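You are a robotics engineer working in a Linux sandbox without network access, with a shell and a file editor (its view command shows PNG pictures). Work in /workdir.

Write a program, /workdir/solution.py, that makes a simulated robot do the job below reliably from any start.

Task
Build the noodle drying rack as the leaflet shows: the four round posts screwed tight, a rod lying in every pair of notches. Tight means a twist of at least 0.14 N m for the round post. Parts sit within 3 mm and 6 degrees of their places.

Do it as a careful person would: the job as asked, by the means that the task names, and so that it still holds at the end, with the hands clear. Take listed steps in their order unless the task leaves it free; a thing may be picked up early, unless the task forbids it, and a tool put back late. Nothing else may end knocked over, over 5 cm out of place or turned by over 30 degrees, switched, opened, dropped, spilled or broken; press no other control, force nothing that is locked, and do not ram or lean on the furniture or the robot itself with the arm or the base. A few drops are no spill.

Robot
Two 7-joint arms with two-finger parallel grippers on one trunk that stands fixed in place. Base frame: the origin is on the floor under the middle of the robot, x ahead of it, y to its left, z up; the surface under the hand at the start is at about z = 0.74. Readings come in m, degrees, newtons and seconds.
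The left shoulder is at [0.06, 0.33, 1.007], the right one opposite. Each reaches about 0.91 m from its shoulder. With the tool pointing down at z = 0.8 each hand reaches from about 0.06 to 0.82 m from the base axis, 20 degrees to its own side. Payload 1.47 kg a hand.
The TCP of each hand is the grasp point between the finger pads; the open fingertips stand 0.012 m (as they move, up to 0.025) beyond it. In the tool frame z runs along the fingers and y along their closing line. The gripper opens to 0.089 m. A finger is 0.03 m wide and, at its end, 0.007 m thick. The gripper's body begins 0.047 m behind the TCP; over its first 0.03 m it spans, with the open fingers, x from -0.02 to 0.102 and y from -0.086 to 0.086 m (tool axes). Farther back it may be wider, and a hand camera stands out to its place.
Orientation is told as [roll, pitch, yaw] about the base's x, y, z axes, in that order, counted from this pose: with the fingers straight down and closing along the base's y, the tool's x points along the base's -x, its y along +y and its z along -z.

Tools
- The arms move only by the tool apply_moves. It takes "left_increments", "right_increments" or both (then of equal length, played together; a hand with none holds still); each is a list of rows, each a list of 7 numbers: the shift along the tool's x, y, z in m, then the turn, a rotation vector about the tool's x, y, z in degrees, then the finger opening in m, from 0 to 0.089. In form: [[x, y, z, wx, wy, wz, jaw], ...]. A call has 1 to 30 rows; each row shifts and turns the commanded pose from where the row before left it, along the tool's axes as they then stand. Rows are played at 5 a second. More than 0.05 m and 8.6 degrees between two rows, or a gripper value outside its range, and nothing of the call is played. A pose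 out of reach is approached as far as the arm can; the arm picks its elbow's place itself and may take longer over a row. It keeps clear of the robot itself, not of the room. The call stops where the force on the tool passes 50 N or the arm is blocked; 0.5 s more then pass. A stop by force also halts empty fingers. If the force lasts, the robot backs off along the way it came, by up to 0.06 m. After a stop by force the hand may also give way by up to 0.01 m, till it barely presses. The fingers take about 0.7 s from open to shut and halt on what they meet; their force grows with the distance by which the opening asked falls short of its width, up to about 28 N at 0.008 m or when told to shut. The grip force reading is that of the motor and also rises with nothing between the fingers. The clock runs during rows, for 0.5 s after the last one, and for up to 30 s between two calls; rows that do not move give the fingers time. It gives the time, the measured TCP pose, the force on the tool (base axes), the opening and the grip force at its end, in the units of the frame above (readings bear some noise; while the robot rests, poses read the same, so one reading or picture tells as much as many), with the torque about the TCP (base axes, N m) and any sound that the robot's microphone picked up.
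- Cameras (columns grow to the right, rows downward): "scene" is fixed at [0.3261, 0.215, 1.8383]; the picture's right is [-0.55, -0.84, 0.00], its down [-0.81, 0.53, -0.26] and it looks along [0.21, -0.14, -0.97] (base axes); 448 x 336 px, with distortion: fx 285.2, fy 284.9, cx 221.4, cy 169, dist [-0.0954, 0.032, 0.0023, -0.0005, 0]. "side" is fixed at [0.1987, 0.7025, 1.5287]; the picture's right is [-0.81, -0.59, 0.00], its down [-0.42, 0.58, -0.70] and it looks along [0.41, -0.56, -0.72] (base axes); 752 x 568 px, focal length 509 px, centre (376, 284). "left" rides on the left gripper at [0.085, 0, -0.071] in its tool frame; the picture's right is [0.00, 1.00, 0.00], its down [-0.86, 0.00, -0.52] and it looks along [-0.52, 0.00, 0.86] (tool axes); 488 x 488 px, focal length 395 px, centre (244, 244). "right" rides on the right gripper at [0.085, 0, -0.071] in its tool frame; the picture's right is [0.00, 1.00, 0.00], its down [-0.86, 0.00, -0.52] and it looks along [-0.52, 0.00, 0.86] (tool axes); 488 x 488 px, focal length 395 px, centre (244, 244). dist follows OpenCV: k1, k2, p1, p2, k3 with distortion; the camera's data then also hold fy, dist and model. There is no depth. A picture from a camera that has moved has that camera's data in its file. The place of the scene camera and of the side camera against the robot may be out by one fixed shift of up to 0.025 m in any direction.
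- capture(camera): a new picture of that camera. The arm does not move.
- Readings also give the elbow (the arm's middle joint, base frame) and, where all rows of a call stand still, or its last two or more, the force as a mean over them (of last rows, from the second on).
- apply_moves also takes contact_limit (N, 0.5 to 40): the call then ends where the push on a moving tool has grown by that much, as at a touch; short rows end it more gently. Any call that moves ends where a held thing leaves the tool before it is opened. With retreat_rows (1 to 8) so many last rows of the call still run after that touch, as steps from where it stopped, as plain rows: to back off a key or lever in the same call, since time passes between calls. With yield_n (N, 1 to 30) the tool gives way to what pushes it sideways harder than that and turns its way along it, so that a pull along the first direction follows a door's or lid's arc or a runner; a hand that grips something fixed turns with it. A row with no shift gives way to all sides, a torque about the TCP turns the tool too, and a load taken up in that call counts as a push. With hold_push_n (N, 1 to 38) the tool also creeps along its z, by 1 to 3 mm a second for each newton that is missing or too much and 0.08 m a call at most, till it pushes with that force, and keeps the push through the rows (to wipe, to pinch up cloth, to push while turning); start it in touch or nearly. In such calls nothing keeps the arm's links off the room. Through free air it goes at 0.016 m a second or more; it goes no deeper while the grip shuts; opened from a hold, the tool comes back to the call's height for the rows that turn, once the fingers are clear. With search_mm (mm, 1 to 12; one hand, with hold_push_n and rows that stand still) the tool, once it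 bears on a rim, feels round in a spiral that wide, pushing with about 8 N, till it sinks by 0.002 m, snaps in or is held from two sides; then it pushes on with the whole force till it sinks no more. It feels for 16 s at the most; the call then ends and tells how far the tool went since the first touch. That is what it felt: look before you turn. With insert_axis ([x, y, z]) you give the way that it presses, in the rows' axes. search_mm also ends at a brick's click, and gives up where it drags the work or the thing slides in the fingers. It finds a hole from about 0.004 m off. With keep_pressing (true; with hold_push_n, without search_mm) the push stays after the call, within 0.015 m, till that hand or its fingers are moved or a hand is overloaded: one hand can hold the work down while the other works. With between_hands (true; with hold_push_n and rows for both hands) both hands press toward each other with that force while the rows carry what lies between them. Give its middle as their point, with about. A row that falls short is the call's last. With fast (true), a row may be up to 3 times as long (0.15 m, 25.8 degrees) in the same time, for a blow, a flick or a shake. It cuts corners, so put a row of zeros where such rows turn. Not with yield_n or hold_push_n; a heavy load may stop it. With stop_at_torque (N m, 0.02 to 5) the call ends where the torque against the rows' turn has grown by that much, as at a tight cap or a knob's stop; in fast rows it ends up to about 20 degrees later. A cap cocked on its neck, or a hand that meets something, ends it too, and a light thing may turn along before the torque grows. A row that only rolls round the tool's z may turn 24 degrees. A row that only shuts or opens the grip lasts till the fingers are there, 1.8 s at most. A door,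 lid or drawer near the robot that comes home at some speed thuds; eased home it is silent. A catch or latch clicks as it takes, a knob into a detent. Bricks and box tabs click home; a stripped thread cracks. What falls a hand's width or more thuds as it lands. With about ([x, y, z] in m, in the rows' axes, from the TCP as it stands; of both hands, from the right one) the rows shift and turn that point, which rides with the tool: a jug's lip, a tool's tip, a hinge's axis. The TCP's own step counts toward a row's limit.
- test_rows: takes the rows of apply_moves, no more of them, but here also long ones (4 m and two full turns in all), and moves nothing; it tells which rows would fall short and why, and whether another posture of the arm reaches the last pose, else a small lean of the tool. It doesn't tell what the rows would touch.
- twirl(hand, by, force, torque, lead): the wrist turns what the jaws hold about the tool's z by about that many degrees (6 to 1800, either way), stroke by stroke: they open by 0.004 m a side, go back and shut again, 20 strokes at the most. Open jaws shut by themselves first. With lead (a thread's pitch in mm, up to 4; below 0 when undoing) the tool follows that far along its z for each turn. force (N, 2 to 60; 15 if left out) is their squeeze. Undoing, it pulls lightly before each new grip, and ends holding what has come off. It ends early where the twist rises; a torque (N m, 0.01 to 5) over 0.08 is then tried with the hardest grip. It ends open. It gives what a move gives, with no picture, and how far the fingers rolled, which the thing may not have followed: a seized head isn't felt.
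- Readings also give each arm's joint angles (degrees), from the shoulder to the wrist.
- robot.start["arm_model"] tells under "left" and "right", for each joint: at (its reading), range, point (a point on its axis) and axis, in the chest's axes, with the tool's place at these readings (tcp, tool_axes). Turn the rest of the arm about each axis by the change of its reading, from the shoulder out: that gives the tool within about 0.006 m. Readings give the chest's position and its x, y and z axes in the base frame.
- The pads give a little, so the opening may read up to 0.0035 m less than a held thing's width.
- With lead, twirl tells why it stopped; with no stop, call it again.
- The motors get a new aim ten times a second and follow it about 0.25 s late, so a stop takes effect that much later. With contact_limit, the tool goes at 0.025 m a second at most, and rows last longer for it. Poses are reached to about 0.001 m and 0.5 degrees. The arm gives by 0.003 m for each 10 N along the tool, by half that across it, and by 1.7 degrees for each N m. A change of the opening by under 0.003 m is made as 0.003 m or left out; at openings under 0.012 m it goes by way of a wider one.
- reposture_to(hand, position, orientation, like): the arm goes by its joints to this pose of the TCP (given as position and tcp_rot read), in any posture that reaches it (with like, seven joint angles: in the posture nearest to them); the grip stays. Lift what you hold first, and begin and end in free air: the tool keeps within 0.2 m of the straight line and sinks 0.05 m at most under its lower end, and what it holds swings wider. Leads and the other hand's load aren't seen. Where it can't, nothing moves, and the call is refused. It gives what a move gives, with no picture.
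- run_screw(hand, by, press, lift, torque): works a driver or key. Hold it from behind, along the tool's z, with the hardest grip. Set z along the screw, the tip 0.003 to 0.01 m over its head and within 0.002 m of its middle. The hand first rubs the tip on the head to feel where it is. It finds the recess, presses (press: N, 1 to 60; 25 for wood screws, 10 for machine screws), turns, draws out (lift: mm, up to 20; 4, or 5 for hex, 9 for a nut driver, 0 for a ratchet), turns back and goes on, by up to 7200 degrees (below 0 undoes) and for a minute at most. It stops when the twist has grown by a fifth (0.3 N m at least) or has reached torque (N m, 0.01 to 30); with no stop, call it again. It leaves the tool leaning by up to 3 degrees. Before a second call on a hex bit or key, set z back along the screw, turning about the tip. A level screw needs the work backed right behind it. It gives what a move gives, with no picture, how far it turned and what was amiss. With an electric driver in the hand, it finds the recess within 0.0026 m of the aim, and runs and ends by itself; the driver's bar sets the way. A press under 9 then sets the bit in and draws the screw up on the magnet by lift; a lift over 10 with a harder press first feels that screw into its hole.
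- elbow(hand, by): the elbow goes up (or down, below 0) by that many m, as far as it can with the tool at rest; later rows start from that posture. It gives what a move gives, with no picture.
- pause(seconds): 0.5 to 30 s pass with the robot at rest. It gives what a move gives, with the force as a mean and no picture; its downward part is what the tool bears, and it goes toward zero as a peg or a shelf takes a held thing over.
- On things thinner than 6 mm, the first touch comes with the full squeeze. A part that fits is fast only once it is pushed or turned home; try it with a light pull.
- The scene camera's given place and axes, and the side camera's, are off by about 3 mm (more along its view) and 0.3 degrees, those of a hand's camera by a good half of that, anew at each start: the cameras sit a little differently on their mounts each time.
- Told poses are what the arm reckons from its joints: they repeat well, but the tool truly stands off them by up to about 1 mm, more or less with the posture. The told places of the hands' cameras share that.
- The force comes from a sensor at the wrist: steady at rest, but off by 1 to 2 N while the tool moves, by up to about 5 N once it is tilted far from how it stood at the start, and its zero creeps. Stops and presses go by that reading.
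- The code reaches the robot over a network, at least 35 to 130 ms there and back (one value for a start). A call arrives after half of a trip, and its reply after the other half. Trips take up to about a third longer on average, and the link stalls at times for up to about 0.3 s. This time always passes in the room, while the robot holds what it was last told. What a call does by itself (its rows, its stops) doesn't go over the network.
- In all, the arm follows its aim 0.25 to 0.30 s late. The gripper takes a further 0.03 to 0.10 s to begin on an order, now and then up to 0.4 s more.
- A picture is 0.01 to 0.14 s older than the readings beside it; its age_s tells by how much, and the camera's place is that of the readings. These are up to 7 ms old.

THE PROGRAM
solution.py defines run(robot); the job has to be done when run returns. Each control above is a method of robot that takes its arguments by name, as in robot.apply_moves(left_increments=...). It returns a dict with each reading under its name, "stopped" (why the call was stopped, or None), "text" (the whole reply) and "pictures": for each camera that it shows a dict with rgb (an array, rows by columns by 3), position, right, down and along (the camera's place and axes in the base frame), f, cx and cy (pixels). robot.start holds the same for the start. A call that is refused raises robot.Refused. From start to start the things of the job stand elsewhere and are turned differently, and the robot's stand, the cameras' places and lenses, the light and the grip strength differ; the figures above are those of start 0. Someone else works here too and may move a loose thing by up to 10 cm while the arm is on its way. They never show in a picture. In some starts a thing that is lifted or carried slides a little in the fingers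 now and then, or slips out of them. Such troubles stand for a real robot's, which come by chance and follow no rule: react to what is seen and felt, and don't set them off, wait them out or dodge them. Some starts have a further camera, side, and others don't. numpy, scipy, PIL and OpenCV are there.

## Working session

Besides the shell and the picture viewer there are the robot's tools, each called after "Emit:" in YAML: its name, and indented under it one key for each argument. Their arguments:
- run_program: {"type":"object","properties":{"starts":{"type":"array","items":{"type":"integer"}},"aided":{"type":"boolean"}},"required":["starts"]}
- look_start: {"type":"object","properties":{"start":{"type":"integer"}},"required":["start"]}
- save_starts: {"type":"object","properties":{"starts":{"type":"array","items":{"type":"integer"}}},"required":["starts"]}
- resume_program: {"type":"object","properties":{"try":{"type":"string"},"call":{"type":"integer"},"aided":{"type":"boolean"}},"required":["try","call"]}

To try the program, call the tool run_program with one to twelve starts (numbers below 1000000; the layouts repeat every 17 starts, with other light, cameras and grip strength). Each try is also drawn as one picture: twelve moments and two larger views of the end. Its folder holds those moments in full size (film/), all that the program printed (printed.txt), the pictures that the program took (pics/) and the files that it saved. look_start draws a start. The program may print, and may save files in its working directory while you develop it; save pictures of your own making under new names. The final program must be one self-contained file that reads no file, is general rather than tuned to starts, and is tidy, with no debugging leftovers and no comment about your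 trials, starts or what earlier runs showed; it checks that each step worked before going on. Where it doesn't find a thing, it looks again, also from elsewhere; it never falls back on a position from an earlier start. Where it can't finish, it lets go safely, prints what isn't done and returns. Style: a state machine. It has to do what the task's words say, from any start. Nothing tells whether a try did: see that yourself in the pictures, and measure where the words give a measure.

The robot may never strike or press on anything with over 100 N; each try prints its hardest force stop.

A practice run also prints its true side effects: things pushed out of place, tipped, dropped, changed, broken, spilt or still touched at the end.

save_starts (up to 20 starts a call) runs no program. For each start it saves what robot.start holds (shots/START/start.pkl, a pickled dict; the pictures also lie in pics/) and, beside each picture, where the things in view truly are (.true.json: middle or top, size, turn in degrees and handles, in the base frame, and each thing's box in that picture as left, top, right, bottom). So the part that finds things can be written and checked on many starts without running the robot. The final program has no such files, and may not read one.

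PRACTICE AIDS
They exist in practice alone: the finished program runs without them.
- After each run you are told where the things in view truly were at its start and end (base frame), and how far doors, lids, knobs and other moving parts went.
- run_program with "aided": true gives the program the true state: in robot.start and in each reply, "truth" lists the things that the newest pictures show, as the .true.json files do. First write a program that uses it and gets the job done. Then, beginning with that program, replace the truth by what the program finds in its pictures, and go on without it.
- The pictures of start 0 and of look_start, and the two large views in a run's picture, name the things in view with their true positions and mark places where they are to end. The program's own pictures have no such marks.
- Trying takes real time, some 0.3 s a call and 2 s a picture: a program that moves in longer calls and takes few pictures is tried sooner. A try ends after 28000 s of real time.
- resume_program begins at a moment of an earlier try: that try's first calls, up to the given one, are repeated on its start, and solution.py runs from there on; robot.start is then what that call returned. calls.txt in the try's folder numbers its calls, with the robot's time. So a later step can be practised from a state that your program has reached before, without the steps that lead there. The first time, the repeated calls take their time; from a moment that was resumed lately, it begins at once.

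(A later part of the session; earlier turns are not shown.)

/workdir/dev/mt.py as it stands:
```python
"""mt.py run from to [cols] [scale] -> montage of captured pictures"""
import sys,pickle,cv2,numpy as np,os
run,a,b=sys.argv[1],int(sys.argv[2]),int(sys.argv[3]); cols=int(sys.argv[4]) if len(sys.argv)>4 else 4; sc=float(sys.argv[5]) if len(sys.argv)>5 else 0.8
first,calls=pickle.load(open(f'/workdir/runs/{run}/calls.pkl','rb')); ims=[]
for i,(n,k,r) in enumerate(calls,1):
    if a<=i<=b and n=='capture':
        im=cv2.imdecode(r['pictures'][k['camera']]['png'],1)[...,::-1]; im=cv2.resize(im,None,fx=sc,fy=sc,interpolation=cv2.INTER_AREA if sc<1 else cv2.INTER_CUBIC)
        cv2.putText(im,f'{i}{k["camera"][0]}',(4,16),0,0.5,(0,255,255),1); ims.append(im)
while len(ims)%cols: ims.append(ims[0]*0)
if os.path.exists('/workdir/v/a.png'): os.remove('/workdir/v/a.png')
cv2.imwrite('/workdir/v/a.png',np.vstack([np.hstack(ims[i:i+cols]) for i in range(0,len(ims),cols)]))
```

```bash
cd /workdir; for s in 7 8 10 13 14 15; do echo == $s; grep -E "PRINT (DROP|not found|step|a .* not|stopped while trying to (take|lay|go))" runs/027_start$s/log.txt | cut -c1-130 | head -22; done; (for s in 7 8 10; do python3 dev/r2.py 027_start$s 3000; done > /dev/null 2>&1 &); (for s in 15 14 13; do python3 dev/r2.py 027_start$s 3000; done > /dev/null 2>&1 &)
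```

```text
== 7
  83   190.2 PRINT DROP square post at [0.6166 0.2032 0.9066] edge 0.396
 241   533.6 PRINT DROP rail at [ 0.5903 -0.0511  0.9803] edge 0.396
 499  1056.9 PRINT DROP round post at [0.6392 0.1687 1.016 ] edge 0.396
 615  1315.0 PRINT DROP round post at [ 0.6882 -0.2008  1.0172] edge 0.396
 812  1746.8 PRINT DROP round post at [ 0.5524 -0.083   1.0167] edge 0.396
1013  2123.0 PRINT step 6, rail at [-0.125, 0.0, 0.206] on the base: no way to get a part there
1049  2177.0 PRINT step 6, rail at [-0.125, 0.0, 0.206] on the base: no way to get a part there
1127  2348.8 PRINT step 6, rail at [-0.125, 0.0, 0.206] on the base: no way to get a part there
== 8
 112   241.4 PRINT DROP square post at [ 0.6077 -0.0433  1.0074] edge 0.396
 206   398.9 PRINT DROP rail at [ 0.5493 -0.0618  0.9826] edge 0.396
 276   517.7 PRINT DROP rail at [ 0.5474 -0.1999  0.9801] edge 0.396
 447   816.2 PRINT DROP round post at [ 0.6628 -0.0038  1.0155] edge 0.396
 606  1111.3 PRINT DROP round post at [ 0.6866 -0.1805  1.0156] edge 0.396
 734  1369.2 PRINT DROP round post at [0.4981 0.1923 1.0173] edge 0.396
 786  1478.6 PRINT stopped while trying to lay it on a bare spot instead: stopped in row 2 (right hand): the force on the tool pas
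 800  1496.4 PRINT a round post is not where it was seen
 837  1546.7 PRINT step 4, rod at [0.0, 0.051, 0.117] on the base: not seen there
 837  1546.7 PRINT step 4, rod at [0.0, 0.017, 0.117] on the base: not seen there
 967  1852.8 PRINT a round post is not where it was seen
1054  2038.5 PRINT stopped while trying to take the part: the fingers met something on the way down
1097  2105.7 PRINT stopped while trying to take the part: the fingers met something on the way down
1144  2183.2 PRINT stopped while trying to take the part: the fingers met something on the way down
1185  2265.5 PRINT stopped while trying to go over the part and look at it: stopped in row 12 (right hand): the force on the tool 
1226  2329.3 PRINT stopped while trying to take the part: the fingers met something on the way down
1270  2398.3 PRINT stopped while trying to take the part: the fingers met something on the way down
1315  2466.9 PRINT stopped while trying to take the part: the fingers met something on the way down
1360  2540.1 PRINT stopped while trying to take the part: the fingers met something on the way down
== 10
 100   210.2 PRINT DROP square post at [ 0.693  -0.121   1.0089] edge 0.446
 210   424.4 PRINT DROP rail at [ 0.5679 -0.0934  0.9809] edge 0.446
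 277   533.7 PRINT DROP rail at [ 0.5975 -0.2506  0.9232] edge 0.446
 379   698.2 PRINT DROP rod at [0.6558 0.2798 1.0152] edge 0.446
 507   918.3 PRINT DROP round post at [ 0.7239 -0.1341  1.0153] edge 0.446
 747  1316.8 PRINT DROP round post at [ 0.6779 -0.046   1.0165] edge 0.446
 787  1366.8 PRINT not found: {'round post': 1}
 824  1441.5 PRINT not found: {'round post': 1}
 859  1518.9 PRINT not found: {'round post': 1}
1033  1924.1 PRINT DROP rail at [ 0.597  -0.3091  1.0278] edge 0.446
== 13
  78   179.6 PRINT DROP square post at [0.5055 0.1247 0.9843] edge 0.298
 120   236.9 PRINT not found: {'square post': 1}
 222   440.3 PRINT DROP rail at [ 0.4684 -0.064   0.9814] edge 0.298
 335   646.2 PRINT stopped while trying to take the part: the fingers met something on the way down
 519   940.4 PRINT DROP round post at [0.5931 0.1175 1.0172] edge 0.298
 764  1511.2 PRINT DROP round post at [ 0.5523 -0.2532  1.0159] edge 0.298
 960  1857.7 PRINT a rail is not where it was seen
1060  2039.2 PRINT DROP rod at [0.5088 0.3223 1.1271] edge 0.298
1160  2218.9 PRINT DROP rod at [0.4745 0.1296 1.13  ] edge 0.298
1201  2269.4 PRINT not found: {'rod': 1}
1238  2348.6 PRINT not found: {'rod': 1}
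1276  2428.3 PRINT not found: {'rod': 1}
== 14
 114   240.5 PRINT DROP square post at [ 0.6715 -0.1311  0.9392] edge 0.446
 269   507.4 PRINT DROP rod at [ 0.5915 -0.0339  0.9994] edge 0.446
 411   765.7 PRINT DROP round post at [0.6251 0.1441 1.0166] edge 0.446
 531  1012.5 PRINT DROP round post at [ 0.6814 -0.1302  1.0153] edge 0.446
 647  1253.9 PRINT DROP round post at [ 0.6103 -0.04    1.0668] edge 0.446
 762  1513.0 PRINT step 5, round post at [-0.125, 0.085, 0.111] on the base: no way to get a part there
 974  1942.6 PRINT step 5, round post at [-0.125, 0.085, 0.111] on the base: no way to get a part there
== 15
  79   174.2 PRINT DROP square post at [0.6235 0.0494 0.9086] edge 0.396
 167   348.1 PRINT DROP square post at [ 0.6164 -0.1818  1.0071] edge 0.396
 234   454.8 PRINT DROP square post at [ 0.6947 -0.2731  1.0328] edge 0.396
 441   844.0 PRINT DROP rod at [ 0.5241 -0.0389  1.0152] edge 0.396
 703  1370.6 PRINT DROP round post at [ 0.6389 -0.4828  0.9969] edge 0.396
 888  1801.3 PRINT DROP round post at [ 0.5183 -0.1957  1.0178] edge 0.396
1158  2286.7 PRINT DROP rod at [0.6042 0.3245 1.0858] edge 0.396
1244  2448.7 PRINT step 7, rod at [0.0, 0.017, 0.228] on the base: no way to get a part there
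1295  2535.6 PRINT step 7, rod at [0.0, 0.017, 0.228] on the base: no way to get a part there
1330  2589.0 PRINT step 7, rod at [0.0, 0.017, 0.228] on the base: no way to get a part there
1368  2654.7 PRINT step 7, rod at [0.0, 0.017, 0.228] on the base: no way to get a part there
```

```bash
cd /workdir; dev/lg 027_start8 770 801 230 | grep -v "fit .* views [4-9]\|views 1[0-9]" | head -70; python3 dev/mt.py 027_start8 766 801 4 1
```

```text
 771 1421.6 l 4 p [0.5496 0.153 1.2112] [0.0 28.2 170.3] F [0.5 -0.7 0.3] T [0.13 0.06 0.05] w 0.0887 j [24 -1 14] 
 773 1424.0 l 4 p [0.5501 0.0305 1.2106] [0.1 28.1 165.1] F [0.0 -0.8 0.2] T [0.15 0.0 0.05] w 0.0887 j [29 6 22] 
 774 1424.0 searched round post [0.747] 5s []
 774 1424.0 searched round post [0.744 0.766 np.float64(0.883)] 14s [np.float64(0.66) np.float64(0.59) np.float64(0.58)]
 774 1424.0 found round post [0.4838 0.1033 0.7766] axis [ 0.9785 0.2041 -0.0301] x [0.0294 0.0062 0.9995] 0.66
 774 1424.0 SHIFT_BASE left step 5 round post at [0.125 0.085 0.111]
 774 1424.0 CHOOSE left step 5 round post at [0.125 0.085 0.111]
 775 1452.3 l 15 p [0.3621 0.4719 1.1109] [5.2 14.0 -159.6] F [0.4 -0.5 0.5] T [0.1 0.06 0.02] w 0.0887 j [ 8 -24 9] 
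 776 1453.8 reposture left [0.3622 0.4729 1.1108] [5.1 14.0 -159.7] [-26.6 -38.6 -2.5 130.9 5.7 74.6 -10.0] 
 777 1453.8 APPROACH right step 5 round post at [0.125 0.085 0.111]
 777 1453.8 plan right [0.4838 0.1033 0.7766] cost 7.2 lean [29.3679 6.1257] [27.4727 15.8647] grip [-0.0298 -0. 0.0036] PUT_DOWN
 778 1459.0 r 18 p [0.4459 0.0941 0.8669] [-0.2 29.8 -168.5] F [1.4 1.0 0.7] T [-0.15 0.23 -0.03] w 0.0372 j [-71 122 37] 
 779 1459.0 fit round post 1 views 1 score 0.85 51 at [0.4838 0.1033 0.7766] d [ 0.1 -0.4 0.2] [-0. 0. -0.]
 779 1459.0 GRASP right step 5 round post at [0.125 0.085 0.111]
 780 1464.3 r 19 p [0.4451 0.0954 0.797] [0.3 30.0 -168.2] F [1.3 1.1 0.7] T [-0.17 0.21 -0.04] w 0.0372 j [-80 133 35] cl4.0 
 781 1464.3 fit round post 1 views 1 score 0.86 73 at [0.4839 0.103 0.7768] d [0.7 0.4 0.3] [ 0. -0.2 -0.2]
 782 1465.5 r 1 p [0.4451 0.0954 0.7959] [0.3 30.0 -168.2] F [1.4 0.9 0.6] T [-0.14 0.22 -0.03] w 0.0216 j [-80 133 35] 
 783 1466.7 r 3 p [0.4446 0.0953 0.8309] [0.3 30.0 -168.2] F [0.9 0.9 -0.1] T [-0.14 0.14 -0.03] w 0.0216 j [-75 127 36] 
 783 1466.7 PUT_DOWN right step 5 round post at [0.125 0.085 0.111]
 784 1472.5 r 24 p [0.5018 -0.0686 1.1062] [0.1 30.4 -157.8] F [0.9 0.4 0.1] T [-0.08 0.16 0.02] w 0.0216 j [-15 41 -2] 
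 785 1477.7 r 23 p [0.5524 -0.1974 0.83] [0.0 33.3 -149.7] F [-7.4 -4.0 37.1] T [0.44 0.42 0.24] w 0.0216 j [-19 42 -85] 
 786 1478.6 r 2 p [0.554 -0.1969 0.8296] [0.2 33.3 -149.9] F [2.7 -0.6 4.2] T [-0.13 0.28 0.02] w 0.0216 j [-19 42 -85] TOUCH 2
 786 1478.6 PRINT stopped while trying to lay it on a bare spot instead: TOUCH 2
 786 1478.6 RECOVER right step 5 round post at [0.125 0.085 0.111]
 787 1479.6 r 2 p [0.553 -0.1977 0.8287] [0.3 33.2 -150.0] F [1.6 0.2 1.8] T [-0.1 0.23 0.05] w 0.0216 j [-19 42 -84] ['stops so far: 1 the hardest at 55 N']
 788 1480.8 r 3 p [0.5533 -0.1975 0.8586] [0.3 33.1 -150.0] F [1.2 -0.2 0.3] T [-0.04 0.22 0.07] w 0.0216 j [-11 31 -68] ['stops so far: 1 the hardest at 55 N']
 788 1480.8 SET_ASIDE right step 5 round post at [0.125 0.085 0.111]
 789 1480.8 PUT_DOWN right step 5 round post at [0.125 0.085 0.111]
 790 1484.0 r 11 p [0.5664 -0.2151 0.8158] [0.9 32.0 -120.0] F [3.2 -1.7 7.0] T [0.18 0.02 -0.06] w 0.0216 j [ -20 30 -101] ['stops so far: 1 the hardest at 55 N']
 791 1484.7 r 1 p [0.5655 -0.2154 0.8153] [0.7 32.1 -119.9] F [3.9 -4.4 14.0] T [0.26 0.07 -0.08] w 0.0216 j [ -20 30 -101] ['stops so far: 1 the hardest at 55 N']
 792 1485.8 r 9 p [0.5654 -0.2155 0.8152] [0.8 32.2 -119.7] F [1.4 -0.5 1.3] T [-0.03 0.15 0.08] w 0.0216 j [ -21 30 -101] cl4.0 TOUCH 2
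 793 1487.2 r 3 p [0.5655 -0.2156 0.8154] [0.8 32.3 -119.7] F [1.5 -0.4 1.1] T [-0.07 0.16 0.1] w 0.0372 j [ -21 30 -102] ['stops so far: 1 the hardest at 55 N']
 794 1488.6 r 4 p [0.5571 -0.2299 0.8407] [0.8 32.2 -119.7] F [1.2 0.5 0.4] T [-0.11 0.16 0.07] w 0.0372 j [ -22 29 -100] ['stops so far: 1 the hardest at 55 N']
 795 1490.0 r 4 p [0.5569 -0.2297 0.8858] [0.8 32.2 -119.7] F [1.0 0.5 0.7] T [-0.14 0.15 0.06] w 0.0372 j [-23 28 -94] ['stops so far: 1 the hardest at 55 N']
 796 1493.0 r 12 p [0.5153 -0.2627 1.0868] [0.1 28.2 -175.8] F [0.7 0.7 0.6] T [-0.13 0.13 -0.05] w 0.0887 j [-33 35 -14] ['stops so far: 1 the hardest at 55 N']
 797 1494.6 reposture right [0.5149 -0.2626 1.0874] [0.3 28.2 -175.7] [7.5 -24.5 1.7 131.5 -2.7 45.0 6.4] 
 799 1496.4 r 5 p [0.5161 -0.1094 1.0879] [-0.2 28.0 -167.7] F [1.0 0.2 0.9] T [-0.08 0.18 0.01] w 0.0887 j [12 14 17] ['stops so far: 1 the hardest at 55 N']
 800 1496.4 fit round post 1 views 2 score 0.20 170 at [ 0.5862 -0.1802 0.798 ] d [ 1. -1.2 0.1] [ 0.1 -0. 0.8]
 800 1496.4 PRINT a round post is not where it was seen
 800 1496.4 SURVEY right step 5 round post at [0.125 0.085 0.111]
 801 1499.6 r 12 p [0.4331 -0.4946 1.0868] [-0.1 28.2 168.9] F [0.6 1.4 1.3] T [-0.18 0.16 -0.09] w 0.0887 j [ -5 -18 -7] ['stops so far: 1 the hardest at 55 N']
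```

View /workdir/v/a.png

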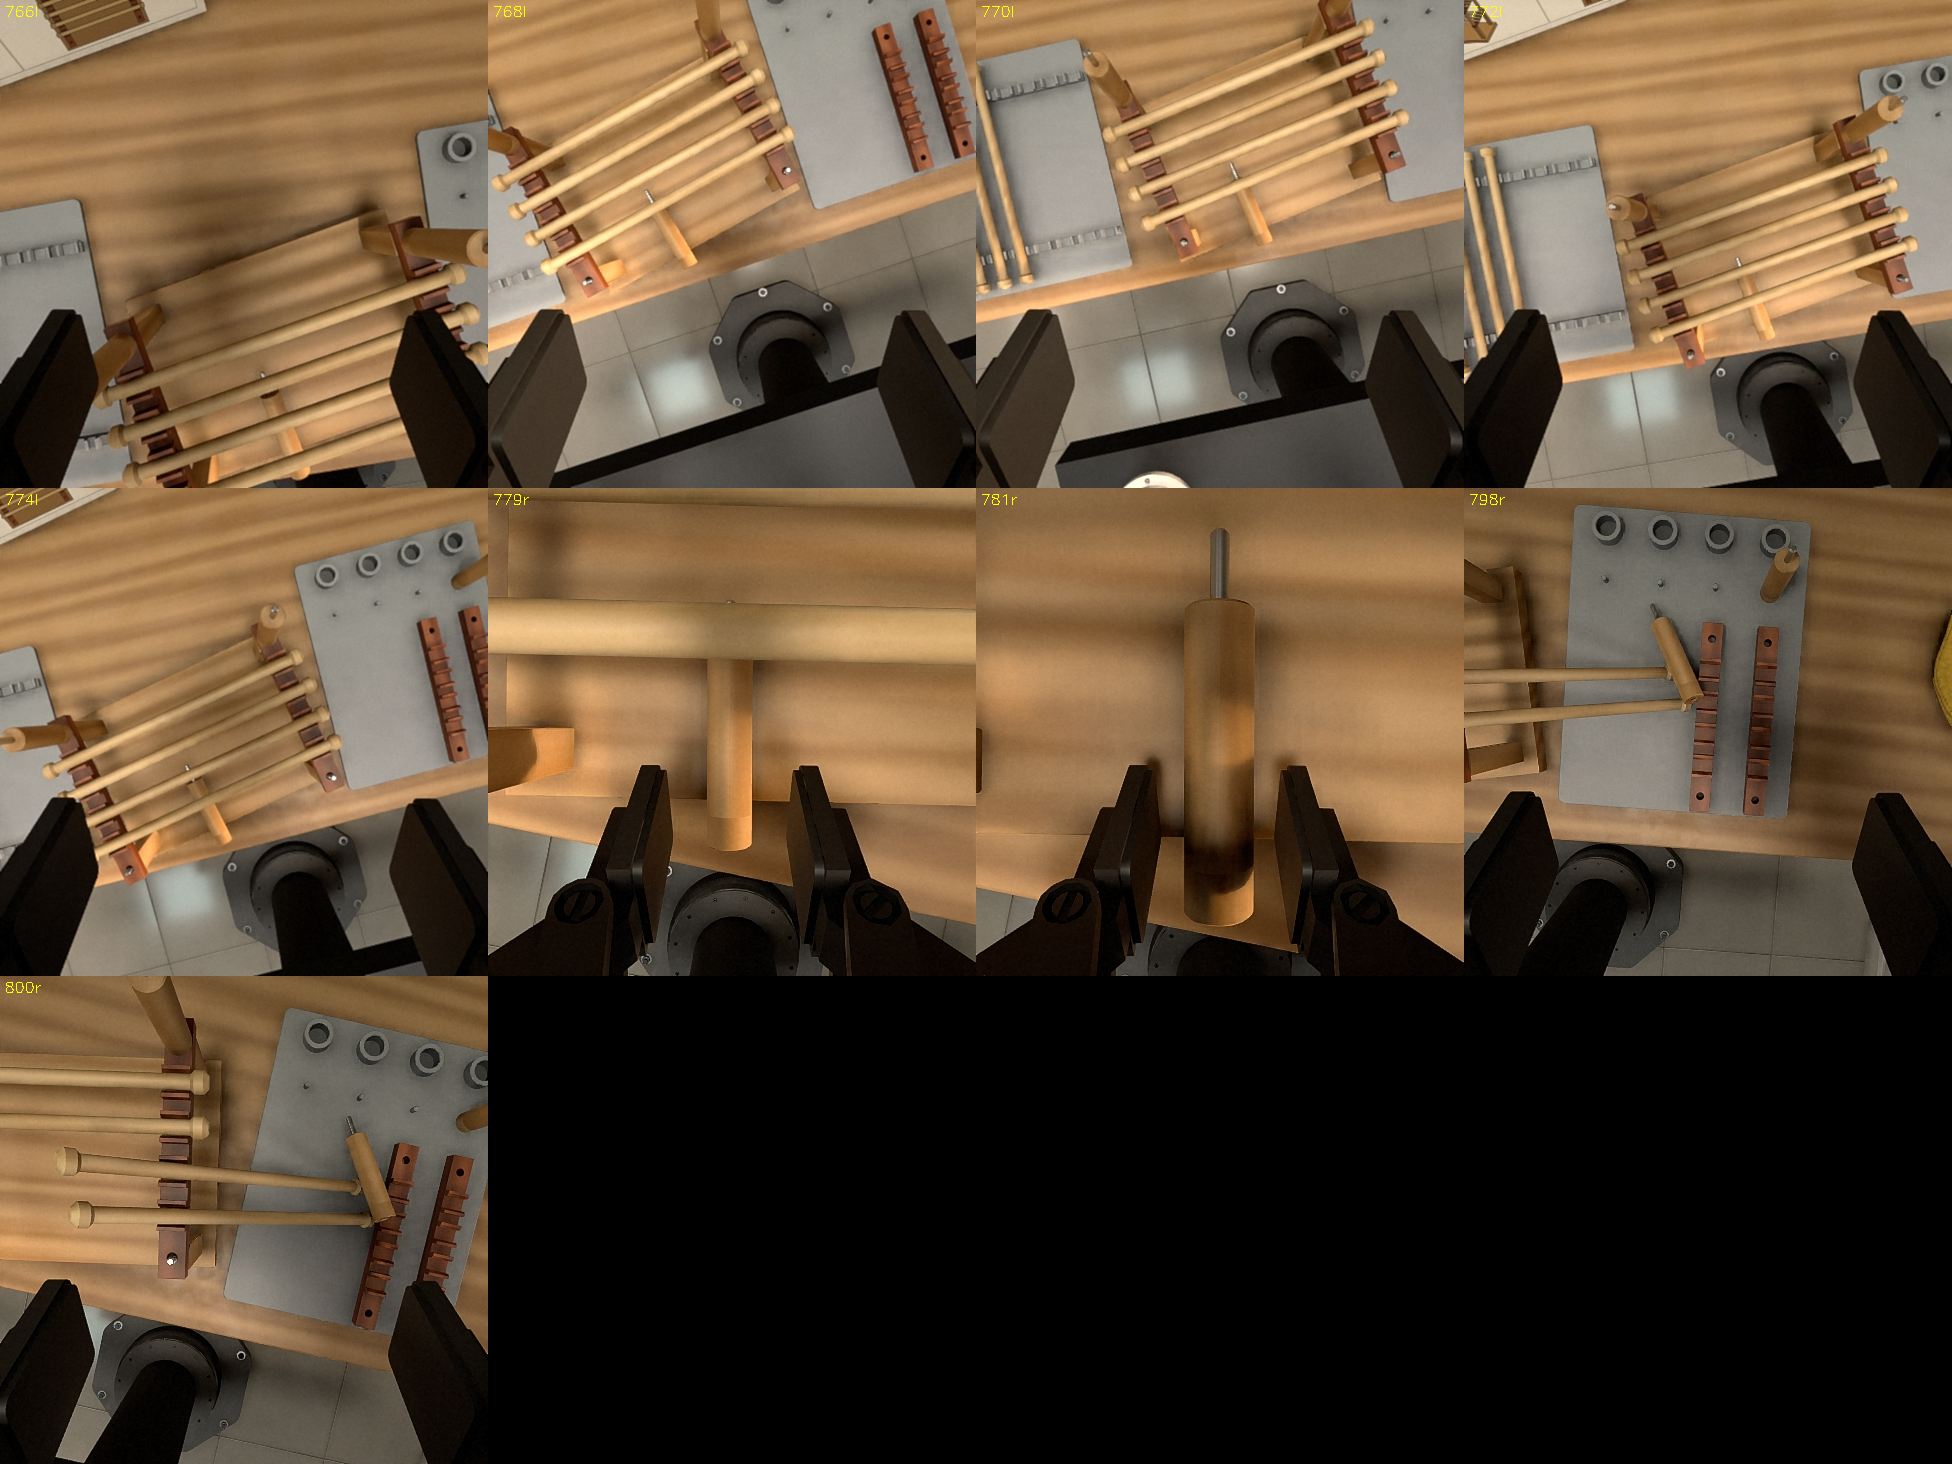

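```bash
cd /workdir; dev/lg 027_start8 1046 1190 200 | grep -E "found|plan|PRINT|TOUCH|APPROACH|views 1 " | head -40; dev/lg 027_start8 1181 1186 200 | grep -v fit; python3 dev/mt.py 027_start8 1040 1055 4 1
```

```text
1048 2000.3 found round post [ 0.5262 -0.0862 0.757 ] axis [ 0.9802 0.198 -0.0007] x [0.0006 0.0001 1. ] 0.74
1051 2030.5 APPROACH right step 5 round post at [-0.125 0.085 0.111]
1051 2030.5 plan right [ 0.5262 -0.0862 0.757 ] cost 10.2 lean [37.2478 7.5235] [38.0379 0.0002] grip [-0.0126 0. 0.0172] PUT_DOWN
1053 2034.1 fit round post 1 views 1 score 0.75 53 at [ 0.5262 -0.0862 0.757 ] d [ 0.3 -0.6 -0.1] [-0. 0.1 -0.8]
1054 2038.5 r 18 p [0.4636 -0.099 0.7853] [-0.2 37.8 -169.4] F [0.5 0.0 1.5] T [-0.14 0.21 -0.04] w 0.0364 j [-93 129 36] cl4.0 TOUCH 18
1054 2038.5 PRINT stopped while trying to take the part: the fingers met something on the way down
1093 2090.1 found round post [ 0.5263 -0.086 0.757 ] axis [ 0.9805 0.1964 -0.0045] x [0.0044 0.0009 1. ] 0.69
1094 2090.1 APPROACH left step 5 round post at [-0.125 0.085 0.111]
1094 2090.1 plan left [ 0.5263 -0.086 0.757 ] cost 13.0 lean [37.26 7.4627] [38.2587 -0.0016] grip [0.0126 0. 0.0169] PUT_DOWN
1096 2101.1 fit round post 1 views 1 score 0.60 52 at [ 0.5263 -0.086 0.757 ] d [ 1.4 -0.4 0.5] [-0. 0.2 -0.6]
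1097 2105.7 l 19 p [0.4657 -0.0989 0.7865] [0.0 -37.9 11.0] F [0.1 -0.7 0.2] T [0.09 0.04 0.05] w 0.0364 j [ 46 11 -60] cl4.0 TOUCH 19
1097 2105.7 PRINT stopped while trying to take the part: the fingers met something on the way down
1137 2159.8 found round post [ 0.5272 -0.0856 0.7595] axis [0.9795 0.2013 0.0027] x [-0.0026 -0.0006 1. ] 0.69
1140 2169.8 APPROACH left step 5 round post at [-0.125 0.085 0.111]
1140 2169.8 plan left [ 0.5272 -0.0856 0.7595] cost 13.6 lean [29.3856 6.0403] [29.848 -0.0036] grip [0.0139 0. 0.0176] PUT_DOWN
1143 2178.5 fit round post 1 views 1 score 0.63 53 at [ 0.5272 -0.0856 0.7595] d [-1.8 -0.7 0. ] [-0. 0.1 -0.8]
1144 2183.2 l 19 p [0.4675 -0.0977 0.7884] [0.3 -29.7 10.5] F [1.0 -0.7 0.2] T [0.12 0.15 0.06] w 0.0287 j [ 28 28 -69] cl4.0 TOUCH 19
1144 2183.2 PRINT stopped while trying to take the part: the fingers met something on the way down
1183 2238.7 found round post [ 0.5268 -0.087 0.7543] axis [ 0.9799 0.1776 -0.0913] x [0.0898 0.0164 0.9958] 0.75
1184 2238.7 APPROACH right step 5 round post at [-0.125 0.085 0.111]
1184 2238.7 plan right [ 0.5268 -0.087 0.7543] cost 6.8 lean [19.7859 17.4493] [27.717 13.8307] grip [-0.0142 0. 0.0207] PUT_DOWN
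1185 2265.5 r 12 p [0.4842 -0.1027 0.8902] [-19.9 24.0 -177.6] F [1.8 -0.1 0.2] T [-0.07 0.21 0.08] w 0.0411 j [ 26 5 -16] TOUCH 12
1185 2265.5 PRINT stopped while trying to go over the part and look at it: TOUCH 12
1182 2238.7 r 4 p [0.5505 0.0062 1.2105] [0.1 27.8 -163.1] F [0.6 0.7 0.3] T [-0.14 0.09 -0.04] w 0.0887 j [24 15 24] ['stops so far: 1 the hardest at 55 N']
1183 2238.7 searched round post [0.747] 5s []
1183 2238.7 searched round post [0.744 0.766 np.float64(0.883)] 14s [np.float64(0.75) np.float64(0.74) np.float64(0.64) np.float64(0.64) np.float64(0.47)]
1183 2238.7 found round post [ 0.5268 -0.087 0.7543] axis [ 0.9799 0.1776 -0.0913] x [0.0898 0.0164 0.9958] 0.75
1183 2238.7 SHIFT_BASE right step 5 round post at [-0.125 0.085 0.111]
1183 2238.7 CHOOSE right step 5 round post at [-0.125 0.085 0.111]
1184 2238.7 APPROACH right step 5 round post at [-0.125 0.085 0.111]
1184 2238.7 plan right [ 0.5268 -0.087 0.7543] cost 6.8 lean [19.7859 17.4493] [27.717 13.8307] grip [-0.0142 0. 0.0207] PUT_DOWN
1185 2265.5 r 12 p [0.4842 -0.1027 0.8902] [-19.9 24.0 -177.6] F [1.8 -0.1 0.2] T [-0.07 0.21 0.08] w 0.0411 j [ 26 5 -16] TOUCH 12
1185 2265.5 PRINT stopped while trying to go over the part and look at it: TOUCH 12
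1185 2265.5 RECOVER right step 5 round post at [-0.125 0.085 0.111]
1186 2266.7 r 2 p [0.4845 -0.1029 0.8906] [-19.2 24.4 -177.4] F [1.4 0.7 0.1] T [-0.12 0.17 0.04] w 0.0372 j [ 25 6 -15] ['stops so far: 2 the hardest at 55 N']
```

View /workdir/v/a.png

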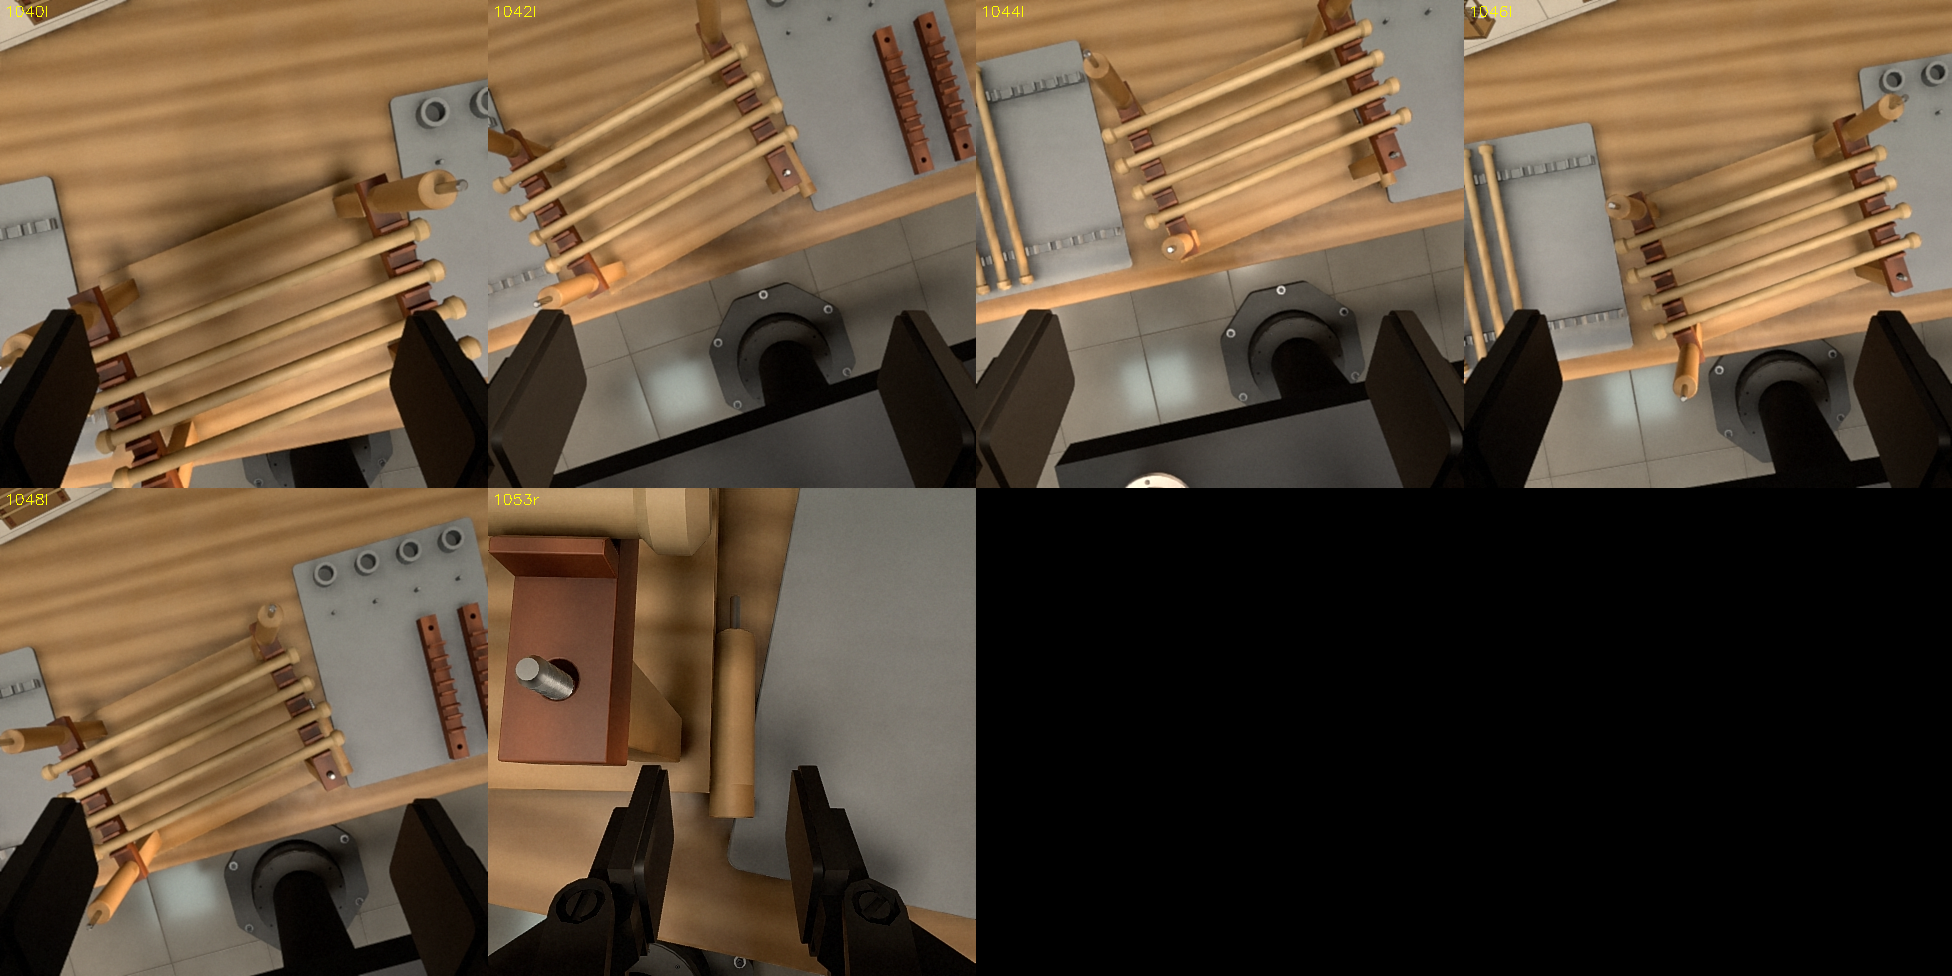

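```bash
cd /workdir; ls; wc -l src/*.py; ls dev/ts_027* 2>/dev/null; ps aux | grep python | head
```

```text
__pycache__
build.sh
dev
final.py
mont.py
pics
runs
shots
solution.py
src
start0
summ.py
summ.txt
v
   108 src/a_head.py
   206 src/b_parts.py
   152 src/c2_search.py
   200 src/c_vision.py
   193 src/d_arm.py
   375 src/e_scene.py
   374 src/f_plan.py
   577 src/g_states.py
  2185 total
dev/ts_027_start15_120.pkl
dev/ts_027_start15_52.pkl
dev/ts_027_start7_122.pkl
dev/ts_027_start7_52.pkl
agent    25586  0.0  0.0   4320  2664 ?        S    04:53   0:00 grep python
```

```bash
cd /workdir; cat src/a_head.py src/b_parts.py
```

```text
"""Builds the noodle drying rack with two arms and their hand cameras.

The job is a state machine (see Builder).  Parts are found and measured by fitting
edge models to the pictures; each one is picked, carried, set in place by feel and
then checked by eye.  Lengths are in metres, angles in degrees, poses are 4 x 4 matrices.
"""
import contextlib
import enum
import functools
import itertools
from collections import namedtuple

import cv2
import numpy as np
from scipy.spatial.transform import Rotation


# ---------------------------------------------------------------- geometry

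X, Y, Z = np.eye(3)
FINGERS_DOWN = np.diag([-1.0, 1.0, -1.0])


def turn(axis, degrees=1.0):
    """Rotation matrix about `axis`, by its length times `degrees`."""
    return cv2.Rodrigues(np.radians(np.asarray(axis, float) * degrees))[0]


def pose(position=(0, 0, 0), rotation=None):
    result = np.eye(4)
    result[:3, 3] = position
    if rotation is not None:
        result[:3, :3] = rotation
    return result


def inverse(a):
    return pose(-a[:3, :3].T @ a[:3, 3], a[:3, :3].T)


def shifted(a, by):
    result = a.copy()
    result[..., :3, 3] += by
    return result


def turned(a, centre, axis, degrees):
    """Pose `a` turned about a line through `centre`."""
    return pose(centre, turn(axis, degrees)) @ shifted(a, -np.asarray(centre))


def carried(a, points):
    """Points given in frame `a`, expressed in that frame's parent."""
    return np.asarray(points, float) @ a[:3, :3].T + a[:3, 3]


def rotation_vector(rotation):
    return Rotation.from_matrix(rotation).as_rotvec(degrees=True)


def length(v):
    return np.linalg.norm(v, axis=-1)


def unit(v):
    return v / np.maximum(length(v), 1e-12)[..., None]


def wrapped(angle, period=360.0):
    return (angle + period / 2) % period - period / 2


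def heading(v):
    return np.degrees(np.arctan2(v[..., 1], v[..., 0]))


def toward(angle):
    return np.array([np.cos(np.radians(angle)), np.sin(np.radians(angle)), 0.0])


def angle_between(a, b):
    return np.degrees(np.arccos(np.clip(unit(a) @ unit(b), -1.0, 1.0)))


def likeness(poses, to):
    """How much the axes of the poses are like those of `to`: 3 where they are the same."""
    return np.sum(np.asarray(poses)[..., :3, :3] * to[:3, :3], (-2, -1))


def nearest(poses, to):
    return np.argmax(likeness(poses, to))


def hand_rotation(yaw, lean=(0.0, 0.0)):
    """Tool axes for fingers turned by `yaw` and leaning by the horizontal vector `lean`."""
    return turn([lean[1], -lean[0], 0.0]) @ turn(Z, yaw) @ FINGERS_DOWN


def yaw_of(tool):
    """The yaw that `hand_rotation` takes, for one tool pose or a stack of them."""
    across, fingers = tool[..., :3, 0], tool[..., :3, 2]
    return heading(-across - (fingers - Z) * across[..., 2:] / (1.0001 - fingers[..., 2:]))


def lean_of(tool):
    """The lean that `hand_rotation` takes, for one tool pose or a stack of them."""
    return unit(tool[..., :2, 2]) * angle_between(tool[..., :3, 2], -Z)[..., None]


# ---------------------------------------------------------------- the parts

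TABLE, TRAY, BASE_TOP = 0.740, 0.748, 0.766
BASE_HALF = np.array([0.150, 0.110])
HOLES = [(x, y) for x in (-0.125, 0.125) for y in (-0.085, 0.085)]
NOTCHES = (-0.051, -0.017, 0.017, 0.051)
POST, RAIL_BODY, ROD_RADIUS = 0.095, 0.016, 0.006
TENON, STUD, PIN = 0.014, 0.028, 0.024
POST_HALF = 0.01087     # as a post with its eased edges shows in a picture


class Shape:
    """A body made of convex solids, with points along its edges and a chain of balls for clearance."""

    def __init__(self, name):
        self.name = name
        self.solids, self.flanks = [], []
        self.edges, self.balls = np.zeros((0, 4, 3)), np.zeros((0, 4))

    def edge(self, a, b, face, other_face, spacing=0.004):
        count = max(1, round(length(b - a) / spacing))
        samples = [[a + (b - a) * (k + 0.5) / count, unit(b - a), face, other_face] for k in range(count)]
        self.edges = np.concatenate([self.edges, samples])

    def prism(self, profile, half_width, middle=0.0, glued=False):
        """A convex (x, z) polygon drawn out along y; if glued, its first side lies on another solid."""
        corners = np.array([[x, middle, z] for x, z in profile])
        normals = unit(np.cross(np.roll(corners, -1, 0) - corners, Y))
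        normals *= np.sign(np.sum(normals * (corners - corners.mean(0)), 1))[:, None]
        for k, (a, b) in enumerate(zip(corners, np.roll(corners, -1, 0))):
            self.edge(a - half_width * Y, a + half_width * Y, normals[k], normals[k - 1])
            for side in (-1, 1) if k or not glued else ():
                self.edge(a + side * half_width * Y, b + side * half_width * Y, normals[k], side * Y)
        offsets = np.append(np.sum(normals * corners, 1), [half_width + middle, half_width - middle])
        self.solids.append((np.vstack([normals, Y, -Y]), offsets))
        return self

    def box(self, x, y, z):
        profile = [(x[0], z[0]), (x[1], z[0]), (x[1], z[1]), (x[0], z[1])]
        return self.prism(profile, abs(y[1] - y[0]) / 2, (y[0] + y[1]) / 2)

    def ring(self, centre, axis, radius, sides, slopes=(90.0, 90.0)):
        """A round edge between two faces whose normals rise toward `axis` by these angles."""
        across = turn(axis, 180.0 / sides) @ np.roll(axis, 1)
        for k in range(sides):
            out = turn(axis, 360.0 * (k + 0.5) / sides) @ across
            along = np.cross(axis, out) * radius * np.tan(np.pi / sides)
            middle = np.asarray(centre) + radius * out
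            faces = [toward(slope)[0] * out + toward(slope)[1] * axis for slope in slopes]
            self.edge(middle - along, middle + along, *faces, spacing=0.003)
        return self

    def lathe(self, *profile):
        """A convex solid turned about z, from (radius, height) points in rising order."""
        profile = np.array(profile)
        slopes = [-90.0, *(heading(np.diff(profile, axis=0)) - 90.0), 90.0]
        normals, offsets = [-Z, Z], [-profile[0, 1], profile[-1, 1]]
        for (radius, height), below, above in zip(profile, slopes, slopes[1:]):
            self.ring(height * Z, Z, radius, 16 if radius > 0.005 else 6, (below, above))
        for low, high, slope in zip(profile, profile[1:], slopes[1:]):
            out, up, _ = toward(slope)
            normals += [out * toward(angle) + up * Z for angle in range(0, 360, 30)]
            offsets += [0.965 * low[0] * out + low[1] * up] * 12
            count = max(1, round(length(high - low) / 0.004))
            self.flanks += [(*(low + (high - low) * (k + 0.5) / count), out, up) for k in range(count)]
        self.solids.append((np.array(normals), np.array(offsets)))
        return self

    def chain(self, radius, low, high, x=0.0, y=0.0):
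        heights = np.linspace(low, high, 1 + int(np.ceil((high - low) / 0.008)))
        self.balls = np.vstack([self.balls, [[x, y, z, radius] for z in heights]])
        return self

    def outline(self, eye):
        """Points and directions of the edges that face an eye at `eye`."""
        sight = unit(eye - self.edges[:, 0])
        facing = np.einsum("nk,nfk->nf", sight, self.edges[:, 2:]).max(1) > 0.03
        points, directions = [self.edges[facing, 0]], [self.edges[facing, 1]]
        radius, height, out, up = np.reshape(self.flanks, (-1, 4, 1)).transpose(1, 0, 2)
        cosine = (radius * out + (height - eye[2]) * up) / (out * length(eye[:2]) + 1e-9)
        grazed = np.abs(cosine[:, 0]) < 1.0
        for side in (-1, 1):
            ahead = toward(heading(eye))
            rim = cosine * ahead + side * np.sqrt(np.maximum(1 - cosine ** 2, 0.0)) * np.cross(Z, ahead)
            points.append((radius * rim + height * Z)[grazed])
            directions.append((out * Z - up * rim)[grazed])
        return np.concatenate(points), np.concatenate(directions)

    def hides(self, eye, points, margin):
        """Which points lie behind the body, grown by `margin`, as seen from `eye`."""
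        hidden = np.zeros(len(points), bool)
        for normals, offsets in self.solids:
            rate = (points - eye) @ normals.T
            crossing = (offsets + margin - normals @ eye) / np.where(rate == 0, 1e-12, rate)
            enters = np.where(rate < 0, crossing, 0.0).max(1)
            leaves = np.where(rate >= 0, crossing, 1.0).min(1)
            hidden |= enters < np.minimum(leaves, 1.0)
        return hidden


def base_shape():
    """Origin in the middle of the top face, x along the long side."""
    shape = Shape("base").box((-BASE_HALF[0], BASE_HALF[0]), (-BASE_HALF[1], BASE_HALF[1]), (TABLE - BASE_TOP, 0.0))
    for x, y in HOLES:
        shape.ring((x, y, 0.0), Z, 0.00735, 4)
    for x, y in itertools.product((-0.1, 0.0, 0.1), (-0.06, 0.0, 0.06)):
        shape.chain(0.013, -0.013, -0.013, x, y)
    return shape


def square_post_shape():
    """Origin in the middle of the shoulder, z toward the stud."""
    shape = Shape("square post").box((-POST_HALF, POST_HALF), (-POST_HALF, POST_HALF), (0.0, POST))
    shape.box((-0.007, 0.007), (-0.007, 0.007), (-TENON, 0.0)).lathe((0.003, POST), (0.003, POST + STUD - 0.001))
    return shape.chain(0.007, -0.007, 0.0).chain(0.012, 0.011, POST - 0.011).chain(0.003, POST, POST + STUD - 0.003)


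def round_post_shape():
    """Origin in the middle of the threaded end, z toward the pin."""
    shape = Shape("round post").lathe((POST_HALF, 0.001), (POST_HALF, POST - 0.001))
    shape.lathe((0.003, POST), (0.003, POST + PIN - 0.001))
    return shape.chain(0.011, 0.010, POST - 0.010).chain(0.003, POST, POST + PIN - 0.003)


def rail_shape():
    """Origin in the middle of the underside, x toward the teeth, z along the rail."""
    shape = Shape("rail").box((0.0, RAIL_BODY), (-0.011, 0.011), (-0.102, 0.102))
    tooth = [(0.016, 0.007), (0.016, 0.012), (0.025, 0.012), (0.025, 0.009), (0.023, 0.007)]
    for notch, side in itertools.product(NOTCHES, (-1, 1)):
        shape.prism([(x, notch + side * z) for x, z in tooth], 0.011, glued=True)
    for z in (-0.085, 0.085):
        shape.ring((RAIL_BODY, 0, z), X, 0.0041, 10).ring((0, 0, z), -X, 0.0041, 10)
    for y in (-0.003, 0.003):
        shape.chain(0.008, -0.094, 0.094, 0.008, y).chain(0.008, -0.056, 0.056, 0.017, y)
    return shape


def rod_shape():
    """Origin in the middle, z along the rod."""
    head = [(ROD_RADIUS, 0.1418), (0.0085, 0.144), (0.0085, 0.1515), (0.005, 0.155)]
    shape = Shape("rod").lathe((ROD_RADIUS, -0.1418), (ROD_RADIUS, 0.1418)).chain(ROD_RADIUS, -0.140, 0.140)
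    shape.lathe(*head).lathe(*[(radius, -height) for radius, height in reversed(head)])
    return shape.chain(0.0085, -0.148, -0.148).chain(0.0085, 0.148, 0.148)


BASE, SQUARE_POST, ROUND_POST, RAIL, ROD = (
    base_shape(), square_post_shape(), round_post_shape(), rail_shape(), rod_shape())


class Part:
    """A thing of some shape and where it is believed to be."""

    def __init__(self, shape, where):
        self.shape, self.pose = shape, where

    @property
    def middle(self):
        return carried(self.pose, self.shape.balls[:, :3].mean(0))

    def balls(self):
        return np.column_stack([carried(self.pose, self.shape.balls[:, :3]), self.shape.balls[:, 3]])


def finger_tip(opening):
    """How far the fingertips stand beyond the tool point."""
    return np.interp(opening, (0.03, 0.05, 0.07, 0.089), (0.025, 0.023, 0.019, 0.012))


@functools.lru_cache(maxsize=64)
def hand_boxes(opening):
    """The hand as boxes (x, y and z ranges) in the tool frame: fingers first, then links, palm, camera, wrist."""
    inner, tip = opening / 2, finger_tip(opening)
    knuckle = np.interp(opening, (0.0, 0.089), (0.054, 0.086))
    finger = [((-0.015, 0.015), (inner, inner + 0.007), (tip - 0.010, tip)),
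              ((-0.015, 0.015), (inner, inner + 0.012), (tip - 0.040, tip - 0.010)),
              ((-0.015, 0.015), (inner + 0.002, inner + 0.020), (-0.047, tip - 0.040)),
              ((-0.010, 0.010), (inner + 0.012, (inner + 0.020 + knuckle) / 2), (-0.060, tip - 0.050)),
              ((-0.008, 0.008), (inner + 0.012, knuckle), (-0.080, tip - 0.060))]
    boxes = [(x, sorted(side * np.array(y)), z) for x, y, z in finger for side in (-1, 1)]
    return np.array(boxes + [((-0.028, 0.028), (-0.053, 0.053), (-0.080, -0.046)),
                             ((-0.056, 0.040), (-0.053, 0.053), (-0.180, -0.077)),
                             ((0.040, 0.104), (-0.018, 0.018), (-0.120, -0.056)),
                             ((-0.065, 0.065), (-0.065, 0.065), (-0.300, -0.180))])


@functools.lru_cache(maxsize=64)
def hand_corners(opening):
    return np.array([corner for box in hand_boxes(opening) for corner in itertools.product(*box)])


def hand_gap(boxes, tool, balls):
    """The smallest gap between some of the hand's boxes and any of the balls."""
    balls = balls[length(balls[:, :3] - carried(tool, (0, 0, -0.1))) < 0.25]
    local = carried(inverse(tool), balls[:, :3])[:, None]
    gaps = length(np.maximum(np.maximum(boxes[..., 0] - local, local - boxes[..., 1]), 0.0)) - balls[:, 3:]
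    return gaps.min(initial=1.0)


def fingers(tool, opening):
    """The fingers as a part, for what they hide from the camera."""
    shape = Shape("fingers")
    for box in hand_boxes(opening)[:10]:
        shape.solids.append((np.vstack([np.eye(3), -np.eye(3)]), np.concatenate([box[:, 1], -box[:, 0]])))
    return Part(shape, tool)
```

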